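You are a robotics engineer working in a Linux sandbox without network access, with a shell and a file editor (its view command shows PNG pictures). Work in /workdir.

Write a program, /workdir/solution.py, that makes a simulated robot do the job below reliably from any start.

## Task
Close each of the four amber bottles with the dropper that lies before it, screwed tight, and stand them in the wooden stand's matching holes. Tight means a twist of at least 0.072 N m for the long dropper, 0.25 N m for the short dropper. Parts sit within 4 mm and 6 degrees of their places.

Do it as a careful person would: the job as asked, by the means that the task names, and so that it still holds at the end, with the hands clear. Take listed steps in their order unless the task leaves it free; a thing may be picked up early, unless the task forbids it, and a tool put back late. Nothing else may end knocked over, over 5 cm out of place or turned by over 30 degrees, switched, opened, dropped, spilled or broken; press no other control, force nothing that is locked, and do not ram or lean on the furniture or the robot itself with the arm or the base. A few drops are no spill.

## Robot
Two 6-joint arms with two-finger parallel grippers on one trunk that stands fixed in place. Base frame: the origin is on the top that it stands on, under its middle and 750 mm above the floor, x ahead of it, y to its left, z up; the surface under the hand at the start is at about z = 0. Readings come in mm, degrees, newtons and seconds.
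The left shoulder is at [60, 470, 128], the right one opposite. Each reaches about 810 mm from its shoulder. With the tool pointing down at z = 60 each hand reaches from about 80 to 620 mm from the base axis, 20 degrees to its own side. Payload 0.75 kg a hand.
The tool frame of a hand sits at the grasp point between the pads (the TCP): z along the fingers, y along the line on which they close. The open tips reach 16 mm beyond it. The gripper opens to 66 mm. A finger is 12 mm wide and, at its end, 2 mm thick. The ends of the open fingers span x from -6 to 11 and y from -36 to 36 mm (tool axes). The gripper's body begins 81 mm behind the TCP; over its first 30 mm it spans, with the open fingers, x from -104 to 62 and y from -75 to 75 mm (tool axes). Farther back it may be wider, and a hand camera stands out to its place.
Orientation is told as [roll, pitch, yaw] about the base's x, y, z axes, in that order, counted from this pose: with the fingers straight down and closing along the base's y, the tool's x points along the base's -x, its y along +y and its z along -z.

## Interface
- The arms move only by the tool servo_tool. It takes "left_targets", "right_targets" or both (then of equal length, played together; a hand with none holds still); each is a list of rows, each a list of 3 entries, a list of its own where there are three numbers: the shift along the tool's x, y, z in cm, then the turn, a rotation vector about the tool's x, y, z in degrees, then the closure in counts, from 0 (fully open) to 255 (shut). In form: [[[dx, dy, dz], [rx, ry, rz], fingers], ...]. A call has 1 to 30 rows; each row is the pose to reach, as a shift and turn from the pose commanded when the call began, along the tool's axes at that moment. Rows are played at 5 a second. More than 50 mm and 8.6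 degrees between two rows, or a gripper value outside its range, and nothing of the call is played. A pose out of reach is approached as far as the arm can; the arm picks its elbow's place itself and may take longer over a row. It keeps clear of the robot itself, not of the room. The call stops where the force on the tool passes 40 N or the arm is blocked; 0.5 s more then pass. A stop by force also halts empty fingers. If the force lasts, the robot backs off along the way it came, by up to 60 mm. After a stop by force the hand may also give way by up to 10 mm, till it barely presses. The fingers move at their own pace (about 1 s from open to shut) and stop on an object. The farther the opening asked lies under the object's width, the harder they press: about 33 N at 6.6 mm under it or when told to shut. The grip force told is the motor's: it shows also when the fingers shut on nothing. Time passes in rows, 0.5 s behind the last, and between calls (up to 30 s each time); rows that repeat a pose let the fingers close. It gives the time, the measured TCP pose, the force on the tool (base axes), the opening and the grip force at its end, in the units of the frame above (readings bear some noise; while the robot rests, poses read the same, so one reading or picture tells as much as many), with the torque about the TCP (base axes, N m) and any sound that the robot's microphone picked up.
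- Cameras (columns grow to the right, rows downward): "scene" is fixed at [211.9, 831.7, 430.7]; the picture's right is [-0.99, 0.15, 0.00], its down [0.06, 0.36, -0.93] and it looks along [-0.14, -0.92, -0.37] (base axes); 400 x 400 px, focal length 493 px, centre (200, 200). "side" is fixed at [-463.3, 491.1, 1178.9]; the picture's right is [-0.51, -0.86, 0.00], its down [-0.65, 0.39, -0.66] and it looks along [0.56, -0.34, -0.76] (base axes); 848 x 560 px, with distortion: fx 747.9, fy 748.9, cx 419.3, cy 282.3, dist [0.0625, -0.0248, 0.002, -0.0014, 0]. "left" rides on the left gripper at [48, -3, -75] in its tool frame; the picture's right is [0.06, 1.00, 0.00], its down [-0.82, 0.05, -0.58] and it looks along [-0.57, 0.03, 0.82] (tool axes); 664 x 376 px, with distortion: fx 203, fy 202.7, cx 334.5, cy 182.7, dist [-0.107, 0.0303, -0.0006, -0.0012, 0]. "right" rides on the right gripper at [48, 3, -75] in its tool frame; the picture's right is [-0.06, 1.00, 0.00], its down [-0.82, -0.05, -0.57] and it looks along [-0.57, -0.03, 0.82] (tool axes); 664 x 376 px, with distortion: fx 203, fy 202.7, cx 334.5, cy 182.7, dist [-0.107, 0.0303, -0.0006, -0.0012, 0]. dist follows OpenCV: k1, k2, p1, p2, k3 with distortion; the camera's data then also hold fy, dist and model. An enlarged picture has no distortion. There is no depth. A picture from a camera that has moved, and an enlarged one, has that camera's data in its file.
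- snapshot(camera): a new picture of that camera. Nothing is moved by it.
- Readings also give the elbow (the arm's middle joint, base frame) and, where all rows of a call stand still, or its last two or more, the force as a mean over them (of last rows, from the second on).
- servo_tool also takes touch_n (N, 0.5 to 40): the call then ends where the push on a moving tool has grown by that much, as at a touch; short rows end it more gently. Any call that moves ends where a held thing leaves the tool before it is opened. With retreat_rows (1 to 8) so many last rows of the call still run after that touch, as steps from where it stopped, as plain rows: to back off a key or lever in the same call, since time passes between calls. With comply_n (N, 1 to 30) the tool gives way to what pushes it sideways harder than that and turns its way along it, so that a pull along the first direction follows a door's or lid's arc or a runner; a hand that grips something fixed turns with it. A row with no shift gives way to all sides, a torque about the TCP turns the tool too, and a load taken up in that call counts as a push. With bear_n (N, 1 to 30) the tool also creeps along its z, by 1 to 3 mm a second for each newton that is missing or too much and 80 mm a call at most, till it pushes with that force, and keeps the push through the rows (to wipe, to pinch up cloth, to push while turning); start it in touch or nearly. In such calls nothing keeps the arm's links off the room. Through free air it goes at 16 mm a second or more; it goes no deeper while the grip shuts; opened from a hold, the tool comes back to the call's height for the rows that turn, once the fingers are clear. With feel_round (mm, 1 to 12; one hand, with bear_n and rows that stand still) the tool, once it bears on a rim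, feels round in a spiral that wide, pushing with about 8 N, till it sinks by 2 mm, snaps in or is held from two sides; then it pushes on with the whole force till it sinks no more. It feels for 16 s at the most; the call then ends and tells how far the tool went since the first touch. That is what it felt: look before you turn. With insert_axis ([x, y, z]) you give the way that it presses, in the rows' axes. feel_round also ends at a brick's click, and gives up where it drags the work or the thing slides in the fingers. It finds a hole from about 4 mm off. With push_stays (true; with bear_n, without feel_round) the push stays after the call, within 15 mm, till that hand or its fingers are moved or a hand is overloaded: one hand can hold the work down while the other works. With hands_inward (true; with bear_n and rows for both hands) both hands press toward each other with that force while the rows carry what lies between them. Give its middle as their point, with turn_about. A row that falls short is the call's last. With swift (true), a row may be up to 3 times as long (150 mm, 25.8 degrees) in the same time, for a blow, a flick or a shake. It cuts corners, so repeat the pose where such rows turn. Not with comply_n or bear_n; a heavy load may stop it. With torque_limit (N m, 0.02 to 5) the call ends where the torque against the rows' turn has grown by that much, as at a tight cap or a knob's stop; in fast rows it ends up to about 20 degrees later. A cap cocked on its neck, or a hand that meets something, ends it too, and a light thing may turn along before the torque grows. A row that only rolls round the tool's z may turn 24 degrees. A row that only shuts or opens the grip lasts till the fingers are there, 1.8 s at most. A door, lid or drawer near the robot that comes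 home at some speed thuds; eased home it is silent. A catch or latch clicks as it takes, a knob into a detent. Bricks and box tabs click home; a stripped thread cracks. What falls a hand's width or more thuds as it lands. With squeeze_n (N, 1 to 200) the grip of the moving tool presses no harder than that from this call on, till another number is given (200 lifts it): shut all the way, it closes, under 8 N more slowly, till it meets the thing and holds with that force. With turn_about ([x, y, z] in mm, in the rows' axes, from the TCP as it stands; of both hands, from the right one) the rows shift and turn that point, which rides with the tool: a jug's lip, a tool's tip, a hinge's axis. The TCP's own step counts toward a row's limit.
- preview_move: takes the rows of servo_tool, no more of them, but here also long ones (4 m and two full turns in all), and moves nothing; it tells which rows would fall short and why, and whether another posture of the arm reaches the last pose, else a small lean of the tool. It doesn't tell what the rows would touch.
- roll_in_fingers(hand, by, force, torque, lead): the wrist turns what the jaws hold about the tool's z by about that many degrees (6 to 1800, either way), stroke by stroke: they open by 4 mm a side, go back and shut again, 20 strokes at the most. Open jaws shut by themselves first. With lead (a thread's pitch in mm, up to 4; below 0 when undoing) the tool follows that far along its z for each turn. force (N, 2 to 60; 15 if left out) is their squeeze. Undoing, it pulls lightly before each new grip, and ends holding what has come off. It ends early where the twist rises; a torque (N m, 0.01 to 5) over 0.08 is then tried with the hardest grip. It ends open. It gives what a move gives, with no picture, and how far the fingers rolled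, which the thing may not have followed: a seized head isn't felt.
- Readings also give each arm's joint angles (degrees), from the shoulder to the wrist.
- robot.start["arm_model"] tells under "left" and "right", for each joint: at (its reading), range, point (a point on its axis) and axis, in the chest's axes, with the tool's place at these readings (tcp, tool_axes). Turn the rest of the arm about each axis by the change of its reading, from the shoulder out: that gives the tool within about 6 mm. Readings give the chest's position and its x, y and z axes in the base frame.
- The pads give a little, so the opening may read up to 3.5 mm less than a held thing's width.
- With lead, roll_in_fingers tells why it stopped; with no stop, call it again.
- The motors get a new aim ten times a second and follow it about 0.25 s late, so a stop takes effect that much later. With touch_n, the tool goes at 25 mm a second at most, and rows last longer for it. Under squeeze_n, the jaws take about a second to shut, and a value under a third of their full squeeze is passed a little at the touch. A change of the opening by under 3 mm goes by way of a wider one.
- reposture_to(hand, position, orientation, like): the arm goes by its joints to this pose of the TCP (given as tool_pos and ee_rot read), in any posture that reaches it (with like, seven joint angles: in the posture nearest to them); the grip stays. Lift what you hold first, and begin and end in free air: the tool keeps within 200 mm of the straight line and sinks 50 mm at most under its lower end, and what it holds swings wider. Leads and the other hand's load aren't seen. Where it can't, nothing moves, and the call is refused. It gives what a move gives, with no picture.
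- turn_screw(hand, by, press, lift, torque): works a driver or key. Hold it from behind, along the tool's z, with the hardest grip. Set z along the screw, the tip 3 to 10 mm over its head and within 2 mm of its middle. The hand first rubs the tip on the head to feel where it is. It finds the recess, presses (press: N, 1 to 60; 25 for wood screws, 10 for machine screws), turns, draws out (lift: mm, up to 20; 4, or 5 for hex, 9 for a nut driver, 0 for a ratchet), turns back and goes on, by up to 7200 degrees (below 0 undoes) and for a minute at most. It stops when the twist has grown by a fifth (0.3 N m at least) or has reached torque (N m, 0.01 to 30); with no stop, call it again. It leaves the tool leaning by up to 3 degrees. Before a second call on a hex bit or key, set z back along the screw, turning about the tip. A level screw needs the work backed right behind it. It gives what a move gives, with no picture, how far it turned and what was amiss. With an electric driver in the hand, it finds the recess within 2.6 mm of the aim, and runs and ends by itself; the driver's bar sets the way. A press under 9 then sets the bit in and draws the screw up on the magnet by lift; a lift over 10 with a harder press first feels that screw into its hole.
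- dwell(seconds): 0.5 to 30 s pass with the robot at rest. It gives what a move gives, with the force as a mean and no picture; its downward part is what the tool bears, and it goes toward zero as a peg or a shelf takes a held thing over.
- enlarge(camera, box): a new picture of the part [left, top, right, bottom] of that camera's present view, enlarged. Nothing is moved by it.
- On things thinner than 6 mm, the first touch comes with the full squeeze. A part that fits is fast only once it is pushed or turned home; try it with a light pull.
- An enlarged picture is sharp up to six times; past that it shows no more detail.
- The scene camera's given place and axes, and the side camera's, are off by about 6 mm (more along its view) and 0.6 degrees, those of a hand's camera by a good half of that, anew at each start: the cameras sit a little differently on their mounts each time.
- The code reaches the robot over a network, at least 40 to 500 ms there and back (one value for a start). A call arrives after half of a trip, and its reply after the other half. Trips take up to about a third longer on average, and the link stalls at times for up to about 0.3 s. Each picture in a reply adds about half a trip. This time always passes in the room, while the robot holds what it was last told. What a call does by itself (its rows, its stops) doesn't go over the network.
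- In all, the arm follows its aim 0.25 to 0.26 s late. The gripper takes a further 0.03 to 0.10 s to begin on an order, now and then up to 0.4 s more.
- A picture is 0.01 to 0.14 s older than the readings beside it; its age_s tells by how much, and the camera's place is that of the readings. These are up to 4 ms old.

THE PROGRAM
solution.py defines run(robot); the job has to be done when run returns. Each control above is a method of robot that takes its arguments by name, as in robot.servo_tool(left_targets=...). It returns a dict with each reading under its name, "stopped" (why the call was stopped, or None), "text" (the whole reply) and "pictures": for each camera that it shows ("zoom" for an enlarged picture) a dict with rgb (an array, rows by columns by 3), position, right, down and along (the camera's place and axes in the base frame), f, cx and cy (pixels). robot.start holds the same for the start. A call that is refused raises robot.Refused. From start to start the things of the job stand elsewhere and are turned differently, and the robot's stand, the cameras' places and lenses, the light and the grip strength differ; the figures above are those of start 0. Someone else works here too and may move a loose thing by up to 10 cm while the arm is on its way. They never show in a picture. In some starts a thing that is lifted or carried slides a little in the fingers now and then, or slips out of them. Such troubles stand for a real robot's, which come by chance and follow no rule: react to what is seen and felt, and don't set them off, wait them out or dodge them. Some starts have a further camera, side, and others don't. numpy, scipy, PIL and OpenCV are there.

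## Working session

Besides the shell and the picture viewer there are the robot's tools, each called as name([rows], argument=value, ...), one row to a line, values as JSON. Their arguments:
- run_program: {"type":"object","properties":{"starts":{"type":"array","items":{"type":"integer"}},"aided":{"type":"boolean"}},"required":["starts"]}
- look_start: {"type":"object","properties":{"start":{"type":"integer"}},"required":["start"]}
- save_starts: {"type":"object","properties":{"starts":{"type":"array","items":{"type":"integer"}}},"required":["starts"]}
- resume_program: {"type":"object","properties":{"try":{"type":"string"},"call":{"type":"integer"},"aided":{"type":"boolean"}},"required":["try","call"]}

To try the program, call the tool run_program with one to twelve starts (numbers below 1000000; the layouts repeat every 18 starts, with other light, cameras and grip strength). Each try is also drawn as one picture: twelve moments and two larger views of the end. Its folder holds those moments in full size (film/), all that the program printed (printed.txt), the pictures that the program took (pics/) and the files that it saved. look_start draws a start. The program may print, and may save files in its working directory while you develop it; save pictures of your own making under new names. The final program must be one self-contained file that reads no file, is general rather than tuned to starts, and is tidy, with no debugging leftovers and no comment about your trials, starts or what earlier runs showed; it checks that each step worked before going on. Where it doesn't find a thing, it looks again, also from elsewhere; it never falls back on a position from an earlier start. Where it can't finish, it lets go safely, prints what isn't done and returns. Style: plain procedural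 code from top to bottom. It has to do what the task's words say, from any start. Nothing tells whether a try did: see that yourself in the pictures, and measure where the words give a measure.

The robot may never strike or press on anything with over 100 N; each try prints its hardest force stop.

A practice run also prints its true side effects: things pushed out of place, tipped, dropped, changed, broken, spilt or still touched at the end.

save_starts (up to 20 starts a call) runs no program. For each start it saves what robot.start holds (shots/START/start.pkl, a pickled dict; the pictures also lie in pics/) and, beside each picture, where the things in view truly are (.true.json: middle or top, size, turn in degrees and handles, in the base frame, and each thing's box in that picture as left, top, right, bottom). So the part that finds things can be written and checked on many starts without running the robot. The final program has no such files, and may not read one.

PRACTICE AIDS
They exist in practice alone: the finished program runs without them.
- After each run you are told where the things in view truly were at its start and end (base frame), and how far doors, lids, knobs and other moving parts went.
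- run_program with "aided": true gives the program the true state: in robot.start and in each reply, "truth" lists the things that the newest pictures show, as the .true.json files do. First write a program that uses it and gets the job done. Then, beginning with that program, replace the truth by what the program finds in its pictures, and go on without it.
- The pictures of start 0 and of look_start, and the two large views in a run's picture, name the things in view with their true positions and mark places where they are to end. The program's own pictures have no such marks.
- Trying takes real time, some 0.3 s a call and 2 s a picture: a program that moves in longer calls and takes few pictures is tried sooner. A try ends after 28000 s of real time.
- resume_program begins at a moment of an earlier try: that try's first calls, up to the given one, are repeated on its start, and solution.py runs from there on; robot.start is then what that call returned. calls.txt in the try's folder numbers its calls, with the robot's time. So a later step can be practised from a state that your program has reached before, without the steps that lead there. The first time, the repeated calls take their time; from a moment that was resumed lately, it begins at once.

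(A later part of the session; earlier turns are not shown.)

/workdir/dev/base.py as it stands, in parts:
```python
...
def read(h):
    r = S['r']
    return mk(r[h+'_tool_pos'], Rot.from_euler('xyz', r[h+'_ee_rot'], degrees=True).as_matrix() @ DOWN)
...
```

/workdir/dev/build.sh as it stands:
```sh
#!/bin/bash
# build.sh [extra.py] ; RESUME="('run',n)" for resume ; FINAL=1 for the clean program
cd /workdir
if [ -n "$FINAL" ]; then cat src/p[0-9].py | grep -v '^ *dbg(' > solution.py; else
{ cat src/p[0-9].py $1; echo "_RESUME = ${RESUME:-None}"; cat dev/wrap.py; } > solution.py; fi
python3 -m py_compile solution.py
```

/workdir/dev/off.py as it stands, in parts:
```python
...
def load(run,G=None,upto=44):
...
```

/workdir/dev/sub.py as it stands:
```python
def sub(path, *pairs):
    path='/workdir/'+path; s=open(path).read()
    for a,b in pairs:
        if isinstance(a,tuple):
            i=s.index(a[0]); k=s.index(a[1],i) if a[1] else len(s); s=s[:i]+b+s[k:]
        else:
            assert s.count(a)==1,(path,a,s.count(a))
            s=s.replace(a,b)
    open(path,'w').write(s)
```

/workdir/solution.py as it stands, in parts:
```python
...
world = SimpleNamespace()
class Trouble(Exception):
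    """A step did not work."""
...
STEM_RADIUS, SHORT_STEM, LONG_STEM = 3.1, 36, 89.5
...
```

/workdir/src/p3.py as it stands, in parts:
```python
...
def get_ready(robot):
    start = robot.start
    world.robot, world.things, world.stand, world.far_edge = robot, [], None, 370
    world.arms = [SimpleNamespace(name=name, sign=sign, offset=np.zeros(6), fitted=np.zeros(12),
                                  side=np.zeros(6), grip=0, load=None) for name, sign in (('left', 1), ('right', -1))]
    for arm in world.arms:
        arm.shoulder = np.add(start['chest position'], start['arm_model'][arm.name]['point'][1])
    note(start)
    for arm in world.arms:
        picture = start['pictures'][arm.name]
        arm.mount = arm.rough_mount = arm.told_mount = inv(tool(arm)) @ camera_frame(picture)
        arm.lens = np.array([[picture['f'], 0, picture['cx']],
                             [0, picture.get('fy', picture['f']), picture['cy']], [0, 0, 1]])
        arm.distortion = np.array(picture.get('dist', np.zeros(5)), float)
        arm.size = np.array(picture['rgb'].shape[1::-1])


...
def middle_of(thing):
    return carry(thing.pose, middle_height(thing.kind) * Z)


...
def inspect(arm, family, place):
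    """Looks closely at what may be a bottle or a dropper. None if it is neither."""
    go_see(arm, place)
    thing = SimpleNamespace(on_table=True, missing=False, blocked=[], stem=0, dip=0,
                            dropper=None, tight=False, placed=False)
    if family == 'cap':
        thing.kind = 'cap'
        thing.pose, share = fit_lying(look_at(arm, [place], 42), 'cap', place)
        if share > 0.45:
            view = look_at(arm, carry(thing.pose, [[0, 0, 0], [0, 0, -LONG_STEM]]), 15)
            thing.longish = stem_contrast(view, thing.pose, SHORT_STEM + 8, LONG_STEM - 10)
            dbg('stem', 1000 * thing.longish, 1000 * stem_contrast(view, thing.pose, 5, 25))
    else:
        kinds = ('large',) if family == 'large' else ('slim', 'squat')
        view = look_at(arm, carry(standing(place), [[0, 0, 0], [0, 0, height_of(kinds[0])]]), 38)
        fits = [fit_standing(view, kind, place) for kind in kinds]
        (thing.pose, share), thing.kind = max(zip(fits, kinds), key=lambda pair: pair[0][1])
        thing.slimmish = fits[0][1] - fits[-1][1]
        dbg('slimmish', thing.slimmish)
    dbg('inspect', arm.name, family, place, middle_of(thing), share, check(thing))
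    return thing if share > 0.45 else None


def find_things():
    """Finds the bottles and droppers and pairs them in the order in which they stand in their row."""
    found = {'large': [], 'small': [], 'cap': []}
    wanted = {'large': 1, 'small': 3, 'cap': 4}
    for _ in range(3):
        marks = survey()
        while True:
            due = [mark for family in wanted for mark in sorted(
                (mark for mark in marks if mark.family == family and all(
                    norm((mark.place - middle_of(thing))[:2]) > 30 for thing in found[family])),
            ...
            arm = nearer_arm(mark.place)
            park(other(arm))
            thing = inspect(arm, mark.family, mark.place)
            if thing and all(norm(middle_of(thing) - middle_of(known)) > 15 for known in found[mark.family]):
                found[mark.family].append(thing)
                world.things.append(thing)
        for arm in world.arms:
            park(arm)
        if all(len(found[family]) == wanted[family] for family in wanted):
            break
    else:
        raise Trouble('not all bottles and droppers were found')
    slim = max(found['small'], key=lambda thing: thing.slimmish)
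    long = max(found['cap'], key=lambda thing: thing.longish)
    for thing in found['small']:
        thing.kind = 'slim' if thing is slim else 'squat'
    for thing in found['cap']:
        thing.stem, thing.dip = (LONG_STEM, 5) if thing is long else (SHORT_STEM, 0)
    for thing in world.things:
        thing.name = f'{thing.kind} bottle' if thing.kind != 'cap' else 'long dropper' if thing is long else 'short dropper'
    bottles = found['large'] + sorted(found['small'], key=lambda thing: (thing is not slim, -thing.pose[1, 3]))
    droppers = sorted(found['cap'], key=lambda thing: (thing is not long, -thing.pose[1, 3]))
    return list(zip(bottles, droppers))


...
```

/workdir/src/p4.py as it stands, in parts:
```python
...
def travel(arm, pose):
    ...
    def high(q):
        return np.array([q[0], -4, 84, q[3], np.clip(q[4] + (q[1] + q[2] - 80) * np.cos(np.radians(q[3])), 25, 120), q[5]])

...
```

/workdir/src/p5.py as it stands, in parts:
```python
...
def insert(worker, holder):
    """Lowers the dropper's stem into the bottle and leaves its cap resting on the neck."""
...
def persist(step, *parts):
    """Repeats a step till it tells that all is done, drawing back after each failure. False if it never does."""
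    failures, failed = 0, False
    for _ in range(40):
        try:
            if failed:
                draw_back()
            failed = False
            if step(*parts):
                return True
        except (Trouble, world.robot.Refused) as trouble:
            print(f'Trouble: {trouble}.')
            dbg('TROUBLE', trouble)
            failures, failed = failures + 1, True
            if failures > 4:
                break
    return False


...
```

View /workdir/runs/017_start137/film.png

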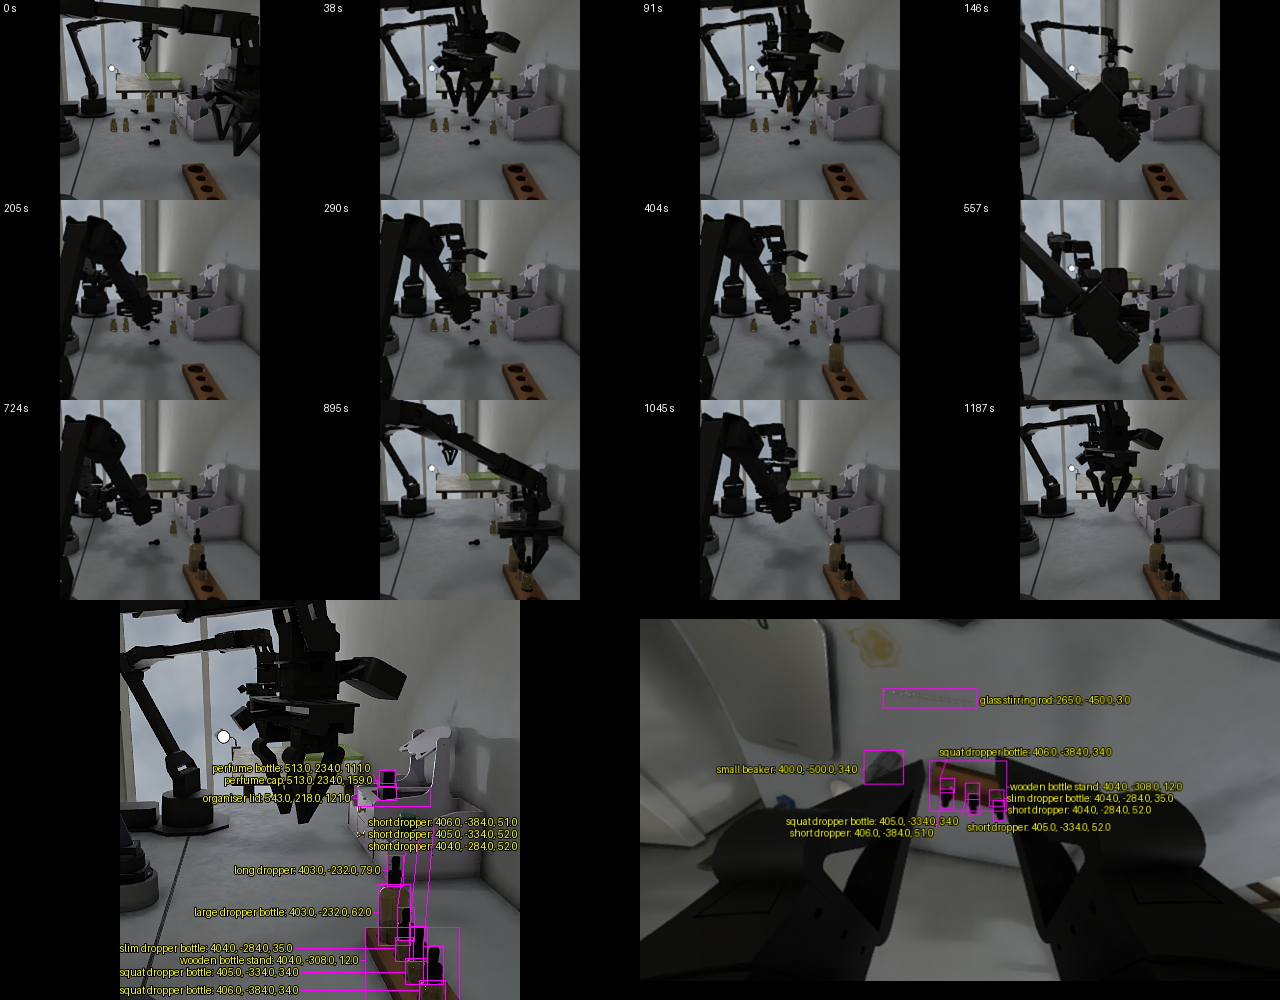

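```bash
cd /workdir && python3 - <<'E'
import pickle,numpy as np
np.set_printoptions(precision=0,suppress=True)
L=pickle.load(open('dev/layouts.pkl','rb'))
for k in range(18):
    T=[t for t in L[k] if 'dropper' in t['name']]
    b=[np.array(t['centre'][:2]) for t in T if 'squat' in t['name']]
    d=[(np.array(t['centre'][:2]),t['size'][2]) for t in T if t['name']=='short dropper']
    dd=[x[0] for x in d[1:]]
    if len(b)<2 or len(dd)<2: print(k,'?',[t['name'] for t in T]); continue
    same=(b[0][1]>b[1][1])==(dd[0][1]>dd[1][1])
    n=np.linalg.norm
    print(k,b,dd,[x[1] for x in d],'yorder==id',same,'dist==id',n(b[0]-dd[0])**2+n(b[1]-dd[1])**2<n(b[0]-dd[1])**2+n(b[1]-dd[0])**2, 'hole order',b[0][1]>b[1][1])
E
cat dev/wrap.py | head -90
```

```text
0 [array([217., 357.]), array([132.,   9.])] [array([294., 105.]), array([ 183., -111.])] [76.0, 75.0, 75.0] yorder==id True dist==id True hole order True
1 [array([406.,  10.]), array([245., -72.])] [array([362., 186.]), array([284.,  -4.])] [76.0, 75.0, 75.0] yorder==id True dist==id True hole order True
2 [array([177., -15.]), array([ 385., -140.])] [array([253., 114.]), array([341., -64.])] [76.0, 75.0, 75.0] yorder==id True dist==id True hole order True
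3 [array([272., 111.]), array([228., -56.])] [array([235., 110.]), array([ 284., -100.])] [76.0, 75.0, 75.0] yorder==id True dist==id True hole order True
4 [array([203., -61.]), array([ 293., -106.])] [array([270., 108.]), array([376., -92.])] [76.0, 75.0, 75.0] yorder==id True dist==id True hole order True
5 [array([352.,  62.]), array([101.,  59.])] [array([271.,  93.]), array([ 169., -104.])] [76.0, 75.0, 75.0] yorder==id True dist==id True hole order True
6 [array([164., -18.]), array([152.,  49.])] [array([237.,  92.]), array([ 195., -100.])] [76.0, 75.0, 75.0] yorder==id False dist==id False hole order False
7 [array([419., 273.]), array([195.,   6.])] [array([325., 168.]), array([300.,  10.])] [76.0, 75.0, 75.0] yorder==id True dist==id True hole order True
8 [array([83., 54.]), array([ 119., -148.])] [array([171.,  61.]), array([136., -94.])] [76.0, 75.0, 75.0] yorder==id True dist==id True hole order True
9 [array([130., 272.]), array([296., 110.])] [array([250., 180.]), array([397.,  -5.])] [76.0, 75.0, 75.0] yorder==id True dist==id True hole order True
10 [array([265.,   3.]), array([403.,  15.])] [array([384., 153.]), array([355.,  58.])] [76.0, 75.0, 75.0] yorder==id False dist==id False hole order False
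11 [array([403., 116.]), array([164., 174.])] [array([312., 166.]), array([328.,   8.])] [76.0, 75.0, 75.0] yorder==id False dist==id False hole order False
12 [array([216., 228.]), array([145.,  50.])] [array([292., 208.]), array([246.,  38.])] [76.0, 75.0, 75.0] yorder==id True dist==id True hole order True
13 [array([304., -90.]), array([412., -29.])] [array([197.,  55.]), array([332.,  30.])] [76.0, 75.0, 75.0] yorder==id False dist==id True hole order False
14 [array([335., -59.]), array([148., -60.])] [array([316., 121.]), array([255., -60.])] [76.0, 75.0, 75.0] yorder==id True dist==id True hole order True
15 [array([252., 264.]), array([288.,   5.])] [array([353., 156.]), array([364.,  -8.])] [76.0, 75.0, 75.0] yorder==id True dist==id True hole order True
16 [array([ 303., -120.]), array([110.,  38.])] [array([198.,  48.]), array([250., -22.])] [76.0, 75.0, 75.0] yorder==id False dist==id False hole order False
17 [array([ 88., -46.]), array([311., -41.])] [array([161.,  55.]), array([262.,  36.])] [76.0, 75.0, 75.0] yorder==id False dist==id True hole order False


# ======== DEV WRAPPER (not part of the final program) ========
import pickle as _pk, os as _os, json as _js, glob as _gl, time as _tm, traceback as _tb
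class _Proxy:
    def __init__(s, robot, old=None, upto=0, folder=None):
        s._r = robot; s.Refused = getattr(robot, 'Refused', Exception); s.log = []; s.old = old; s.upto = upto
        s.start = old[0][2] if old else robot.start
        s.log.append(('start', {}, s.start))
    def __getattr__(s, name):
        def call(**kw):
            n = len(s.log)
            if s.old and n <= s.upto:
                if s.old[n][0] != name: raise SystemExit(f'replay mismatch at {n}: {s.old[n][0]} vs {name}')
                s.log.append(s.old[n]); r = dict(s.old[n][2])
                if 'pictures' in r: r['pictures'] = {k: dict(p, rgb=cv2.imdecode(p['rgb'], 1)) for k, p in r['pictures'].items()}
                return r
            if s._r is None: raise SystemExit('end of replay')
            r = getattr(s._r, name)(**kw)
            c = {k: v for k, v in r.items() if k != 'pictures'}
            if r.get('pictures'): c['pictures'] = {k: dict(p, rgb=cv2.imencode('.png', p['rgb'])[1]) for k, p in r['pictures'].items()}
            s.log.append((name, kw, c))
            if name == 'servo_tool' and r['stopped']: dbg('STOP', r['stopped'][:150])
            for l in r['text'].split('\n'):
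                if 'sound' in l or 'heard' in l: dbg('SOUND', l[:150])
            _watch(r)
            return r
        return call
_D = dict(file=None, t0=_tm.time())
def dbg(*a, when=True):
    if not when: return
    p = _D['proxy']; clock = next((e[2]['clock'] for e in p.log[::-1] if 'clock' in e[2]), 0)
    with np.printoptions(precision=1, suppress=True, linewidth=200):
        print(f'[{len(p.log)-1} {clock:.0f}s]', *[round(x, 2) if isinstance(x, float) else x for x in a], file=_D['file'], flush=True)
def truth(word):
    p = _D['proxy']
    for e in p.log[::-1]:
        if e[2].get('truth') is not None: return [t for t in e[2]['truth'] if word in t['name']]
    return []
_fit0 = fit_shape
def fit_shape(view, kind, *a, **k):
    pose, share = _fit0(view, kind, *a, **k)
    pts = contour(kind, (inv(pose) @ view.pose)[:3, 3])[0]
    _D.setdefault('fits', []).append((view.n, kind, pixels(view, carry(pose, pts)), share))
    return pose, share
_look0 = look
def look(arm, box):
    v = _look0(arm, box); v.n = len(_D['proxy'].log) - 1; return v
def view_of(n):
    p = _D['proxy']; name, kw, r = p.old[n]; pic = dict(r['pictures']['zoom']); pic['rgb'] = cv2.imdecode(pic['rgb'], 1)
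    keep = world.robot; world.robot = SimpleNamespace(enlarge=lambda **k: dict(pictures=dict(zoom=pic)))
    v = _look0(world.arms[kw['camera'] == 'right'], kw['box']); world.robot = keep; v.n = n; v.rgb = pic['rgb']; return v
def all_truth(word):
    p = _D['proxy']; return list({tuple(t['centre']): t for e in (p.old or p.log) for t in e[2].get('truth') or [] if word in t['name']}.values())
def check(thing, pose=None):
    pose = thing.pose if pose is None else pose; cap = thing.kind == 'cap'
    T = [t for t in truth('dropper') if ('bottle' in t['name']) != cap]
    if not T: return ''
    def mid(t): return carry(pose, ((39.6 - t['size'][2] / 2) if cap else t['size'][2] / 2) * Z)
    t = min(T, key=lambda t: norm(mid(t) - t['centre'])); e = mid(t) - t['centre']
    return f"<{t['name'][:5]} err {e.round(1)} tilt {angle_between(pose[:3, 2], Z):.1f}/{t['tilt']}" + (f" az {bearing(-pose[:3, 2]):.1f}/{(t['yaw'] + 270) % 360 - 180}>" if cap and t['tilt'] > 45 else '>')
def _lifted():
    T = [t for t in truth('dropper') if t['centre'][2] > 100]
    return next((t for t in T if 'bottle' in t['name']), None), next((t for t in T if 'bottle' not in t['name']), None)
def true_gap():
    b, d = _lifted()
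    if not b or not d: return '<none>'
    g = d['centre'][2] + d['size'][2] / 2 - 39.6 - b['centre'][2] - b['size'][2] / 2
    return f"<gap {g:.1f} xy {np.subtract(d['centre'], b['centre'])[:2]} tilt {d['tilt']}/{b['tilt']} yaw {(b['yaw'] - d['yaw']) % 360:.0f}>"
def true_foot(bottle, hole):
    S = truth('stand'); T = truth('dropper bottle')
    if not S or not T: return '<none>'
    f = np.array(S[0]['centre']) * [1, 1, 0] - turn(S[0]['yaw'] * Z)[:, 0] * HOLES[hole][1] + HOLE_FLOOR * Z
    t = min(T, key=lambda t: norm((t['centre'] - f)[:2]))
    return f"<foot {t['centre'] - f - t['size'][2] / 2 * Z} tilt {t['tilt']}>"
def _watch(r):
    old = _D.setdefault('at', {})
    for t in r.get('truth') or []:
        if 'dropper' in t['name'] or 'stand' in t['name']:
            key = (t['name'], t['size'][2]); near = old.setdefault(key, [])
            if t['centre'][2] < t['size'][2] / 2 + 2 and (t['centre'][2] < 16 or 'bottle' in t['name']) and all(norm(np.subtract(t['centre'], c)) > 8 for c in near):
                near.append(t['centre']); dbg('  T', t['name'], t['centre'], t['yaw'], t.get('tilt'), when=len(_D['proxy'].log) > 46)
_run0 = run
def run(robot):
    old, upto = None, 0
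    if _RESUME: old, upto = _pk.load(open(f'/workdir/runs/{_RESUME[0]}/log.pkl', 'rb')), _RESUME[1]
    _D['proxy'] = p = _Proxy(robot, old, upto); _D['file'] = open('dbg.txt', 'w') if robot else None
    try: _run0(p)
    except Exception: dbg(_tb.format_exc()); print(_tb.format_exc()[-600:])
    finally:
```

```bash
cd /workdir && for s in 137 140 128 143; do echo == $s; grep -E "over hole|down |stood|stand " runs/017_start$s/dbg.txt | grep -v "set down" | cut -c1-140; done
```

```text
== 137
[69 120s] stand [ 399.7 -309.    -1.4] 90.0 661
[207 345s] stand [-0.1  1.8  1.9] 200
[209 348s] stand [ 0.1  0.1 -0.2] 184
[211 352s] over hole <foot [ 1.   0.5 24.5] tilt 0>
[216 359s] down 1.71 <foot [0.  0.5 0.5] tilt 0>
[219 362s] stood [-0.4  1.   0.6] <foot [0.  0.5 0.5] tilt 0>
[370 605s] stand [-0.1  0.7  0.2] 240
[372 607s] stand [ 0.1  0.2 -0.1] 200
[376 613s] over hole <foot [ 1.   0.8 24. ] tilt 1>
[382 621s] down 1.06 <foot [ 1.  -0.2  0. ] tilt 1>
[385 624s] stood [2.1 1.1 0.7] <foot [ 1.  -0.2  0. ] tilt 0>
[551 885s] stand [1.3 0.6 0.1] 212
[553 887s] stand [-0.1  0.6 -0.2] 206
[557 894s] over hole <foot [ 1. -1. 25.] tilt 0>
[563 902s] down 1.48 <foot [0. 0. 0.] tilt 0>
[566 905s] stood [1.9 0.9 1. ] <foot [0. 0. 0.] tilt 0>
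[728 1163s] stand [ 0.9  0.6 -0.1] 178
[730 1165s] stand [-0.2  0.3  0. ] 177
[732 1169s] over hole <foot [ 1.  1. 24.] tilt 1>
[738 1177s] down 1.59 <foot [0.6561647  0.98827253 1.        ] tilt 0>
[741 1180s] stood [2.1 0.5 1. ] <foot [0.6561647  0.98827253 0.        ] tilt 0>
== 140
[70 154s] stand [ 347.7 -311.7   -3.6] 89.33 673
[209 412s] stand [-0.6  0.7  1.5] 182
[211 416s] stand [-0.2  0.4 -0.1] 181
[215 424s] over hole <foot [ 1.  -0.5 24.5] tilt 0>
[221 433s] down 0.86 <foot [ 2.  -0.5  0.5] tilt 0>
[224 437s] stood [ 2.1 -0.3  0.3] <foot [ 1.  -0.5  0.5] tilt 0>
[405 757s] stand [ 1.   0.6 -0.6] 239
[407 760s] stand [0.1 0.6 0.5] 221
[411 767s] over hole <foot [ 0.  -0.2 24. ] tilt 1>
[417 776s] down 1.07 <foot [1.  0.8 0. ] tilt 0>
[420 780s] stood [2.5 1.  0.4] <foot [1.  0.8 0. ] tilt 0>
[573 1062s] stand [ 1.8  0.4 -0.6] 249
[575 1066s] stand [0.2 0.4 0.2] 193
[577 1070s] over hole <foot [ 1. -1. 26.] tilt 1>
[583 1080s] down -0.3 <foot [1. 0. 1.] tilt 1>
[586 1083s] stood [ 0.6 -1.   0.6] <foot [ 1. -1.  0.] tilt 0>
[713 1310s] stand [ 0.1 -0.1 -0. ] 192
[715 1314s] stand [-0.1  0.3 -0.6] 179
[718 1320s] over hole <foot [ 0. -1. 26.] tilt 0>
[724 1330s] down -0.02 <foot [1. 0. 0.] tilt 0>
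[727 1333s] stood [ 1.9 -0.6  1.1] <foot [1. 0. 0.] tilt 0>
== 128
[70 131s] stand [ 348.2 -358.4   -1.2] 90.01 662
[223 380s] stand [0.  1.1 1.5] 168
[225 382s] stand [-0.2  0.4  0.2] 181
[227 386s] over hole <foot [ 3.   0.5 25.5] tilt 2>
[233 395s] down 0.56 <foot [ 2.  -0.5  0.5] tilt 1>
[236 398s] stood [ 1.5 -0.4  0.7] <foot [ 1.  -0.5  0.5] tilt 0>
[389 651s] stand [ 0.6  0.9 -1.2] 214
[391 654s] stand [ 0.3 -0.   1.2] 202
[394 660s] over hole <foot [ 2.  -0.2 25. ] tilt 1>
[400 668s] down 0.1 <foot [1.  0.8 0. ] tilt 1>
[403 671s] stood [1.8 0.4 0.2] <foot [1.  0.8 0. ] tilt 0>
[606 993s] stand [ 1.4  0.1 -0.2] 223
[608 996s] stand [-0.2  0.1 -0.3] 188
[611 1001s] over hole <foot [ 1.  0. 25.] tilt 0>
[616 1008s] down 1.49 <foot [0. 0. 0.] tilt 0>
[619 1011s] stood [ 1.2 -0.5  0.6] <foot [0. 0. 0.] tilt 0>
[758 1232s] stand [ 0.8  0.6 -0.3] 192
[760 1235s] stand [-0.1  0.1 -0.3] 170
[763 1240s] over hole <foot [ 1.  0. 26.] tilt 0>
[769 1249s] down -0.57 <foot [1. 0. 0.] tilt 0>
[772 1252s] stood [ 2.5 -0.7  0.7] <foot [1. 0. 0.] tilt 0>
== 143
[70 147s] stand [ 348.6 -360.5   -1.1] 89.96 657
[205 385s] stand [-0.5  1.6  1.2] 180
[207 388s] stand [-0.1  0.1 -0.5] 170
[209 393s] over hole <foot [ 1.   0.5 26.5] tilt 0>
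[214 400s] down 1.88 <foot [ 2.  -0.5  1.5] tilt 1>
[217 403s] stood [ 1.4 -0.1  0.7] <foot [ 1.  -0.5  0.5] tilt 0>
[361 651s] stand [0.6 0.5 0.2] 221
[363 654s] stand [-0.1 -0.  -0.2] 208
[365 658s] over hole <foot [ 1.   0.8 22. ] tilt 2>
[371 667s] down 3.44 <foot [1.  0.8 0. ] tilt 2>
[374 670s] stood [3.4 1.3 0.9] <foot [ 1.  -0.2  0. ] tilt 0>
[506 891s] stand [ 3.   1.2 -0.2] 218
[508 894s] stand [-0.4  0.4  0.4] 187
[510 898s] over hole <foot [ 1. -1. 28.] tilt 0>
[515 905s] down 1.87 <foot [1. 0. 4.] tilt 1>
[518 909s] stood [ 0.7 -0.8  0.6] <foot [1. 0. 0.] tilt 0>
[666 1157s] stand [ 0.3  0.  -0.3] 194
[668 1160s] stand [-0.1  0.3  0.2] 177
[671 1165s] over hole <foot [ 1. -1. 27.] tilt 0>
[677 1174s] down -1.19 <foot [1. 0. 0.] tilt 0>
[680 1178s] stood [ 1.5 -0.8  0.7] <foot [1. 0. 0.] tilt 0>
```

```bash
cd /workdir && cat > /tmp/e1.py <<'E'
import sys; sys.path.insert(0,'dev')
from sub import sub
sub('src/p3.py',
('''    """Finds the bottles and droppers and pairs them in the order in which they stand in their row."""''',
 '''    """Finds the four bottles and the four droppers. Gives them as pairs, in the order of the stand's holes."""'''),
('''        if all(len(found[family]) == wanted[family] for family in wanted):
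            break
    else:
        raise Trouble('not all bottles and droppers were found')
    slim = max(found['small'], key=lambda thing: thing.slimmish)
    long = max(found['cap'], key=lambda thing: thing.longish)
    for thing in found['small']:
        thing.kind = 'slim' if thing is slim else 'squat'
    for thing in found['cap']:
        thing.stem, thing.dip = (LONG_STEM, 5) if thing is long else (SHORT_STEM, 0)
    for thing in world.things:
        thing.name = f'{thing.kind} bottle' if thing.kind != 'cap' else 'long dropper' if thing is long else 'short dropper'
    bottles = found['large'] + sorted(found['small'], key=lambda thing: (thing is not slim, -thing.pose[1, 3]))
    droppers = sorted(found['cap'], key=lambda thing: (thing is not long, -thing.pose[1, 3]))
    return list(zip(bottles, droppers))
''','''        if all(len(found[family]) == wanted[family] for family in wanted):
            return pair_up(found['large'][0], found['small'], found['cap'])
    raise Trouble('not all bottles and droppers were found')
'''),
('''def find_things():''','''def pair_up(large, small, droppers):
    """Tells the parts apart and gives each bottle its dropper.

    The droppers lie in a row from left to right; of the two like bottles each gets the nearer one.
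    """
    slim, *squat = sorted(small, key=lambda thing: -thing.slimmish)
    long = max(droppers, key=lambda thing: thing.longish)
    short = sorted((thing for thing in droppers if thing is not long), key=lambda thing: -thing.pose[1, 3])
    for bottle, kind in zip([large, slim] + squat, ('large', 'slim', 'squat', 'squat')):
        bottle.kind, bottle.name = kind, f'{kind} bottle'
    long.name, long.stem, long.dip = 'long dropper', LONG_STEM, 5
    for dropper in short:
        dropper.name, dropper.stem = 'short dropper', SHORT_STEM
    squat = min(squat, squat[::-1], key=lambda order: sum(
        norm(middle_of(bottle) - middle_of(dropper)) ** 2 for bottle, dropper in zip(order, short[1:])))
    return list(zip([large, slim] + squat, [long] + short))


def find_things():'''),
('''                            dropper=None, tight=False, placed=False)''','''                            dropper=None, turned=0, tight=False, placed=False)'''),
('''world.far_edge = robot, [], None, 370
''','''world.far_edge = robot, [], None, 370
    world.mismatch = world.mismatch_above = np.zeros(3)
'''))
sub('src/p5.py',('''except (Trouble, world.robot.Refused) as trouble:''','''except (Trouble, world.robot.Refused, ValueError, cv2.error) as trouble:'''))
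E
python3 /tmp/e1.py && python3 -W ignore dev/mock.py 17 13 && FINAL=1 dev/build.sh && awk 'length>120{print FILENAME": "FNR": "length}' solution.py; wc solution.py; python3 - <<'E'
import ast,builtins,symtable,re
src=open('/workdir/solution.py').read(); t=ast.parse(src)
# undefined globals, unused locals / functions / constants
top=symtable.symtable(src,'s','exec'); G={s.get_name() for s in top.get_symbols() if s.is_assigned() or s.is_imported()}
def walk(tb):
    for s in tb.get_symbols():
        if s.is_global() and s.is_referenced() and s.get_name() not in G and not hasattr(builtins,s.get_name()): print('UNDEF',tb.get_name(),s.get_name())
    for c in tb.get_children(): walk(c)
walk(top)
for g in G:
    if len(re.findall(r'\b'+g+r'\b',src))<2: print('unused global',g)
for f in ast.walk(t):
    if isinstance(f,ast.FunctionDef):
        st={n.id for n in ast.walk(f) if isinstance(n,ast.Name) and isinstance(n.ctx,ast.Store)}|{a.arg for a in f.args.args}
        ld={n.id for n in ast.walk(f) if isinstance(n,ast.Name) and isinstance(n.ctx,ast.Load)}
        if st-ld-{'_'}: print('unused',f.name,st-ld-{'_'})
E
```

```text
17 0 348 4 []
17 1 497 4 []
13 0 348 4 []
13 1 427 4 ['reach right glide/draw_back', 'reach right swing/travel']
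solution.py: 987: 123
 1609  9232 73067 solution.py
unused global run
```

```bash
cd /workdir && python3 - <<'E'
import sys; sys.path.insert(0,'dev')
from sub import sub
sub('src/p4.py',('''        return np.array([q[0], -4, 84, q[3], np.clip(q[4] + (q[1] + q[2] - 80) * np.cos(np.radians(q[3])), 25, 120), q[5]])''',
'''        wrist = q[4] + (q[1] + q[2] - 80) * np.cos(np.radians(q[3]))
        return np.array([q[0], -4, 84, q[3], np.clip(wrist, 25, 120), q[5]])'''))
E
python3 -W ignore dev/mock.py 6 && FINAL=1 dev/build.sh && cp solution.py dev/sol_018.py && grep -n "dbg\|truth\|open(" solution.py
```

```text
6 0 361 4 []
6 1 511 4 []
```

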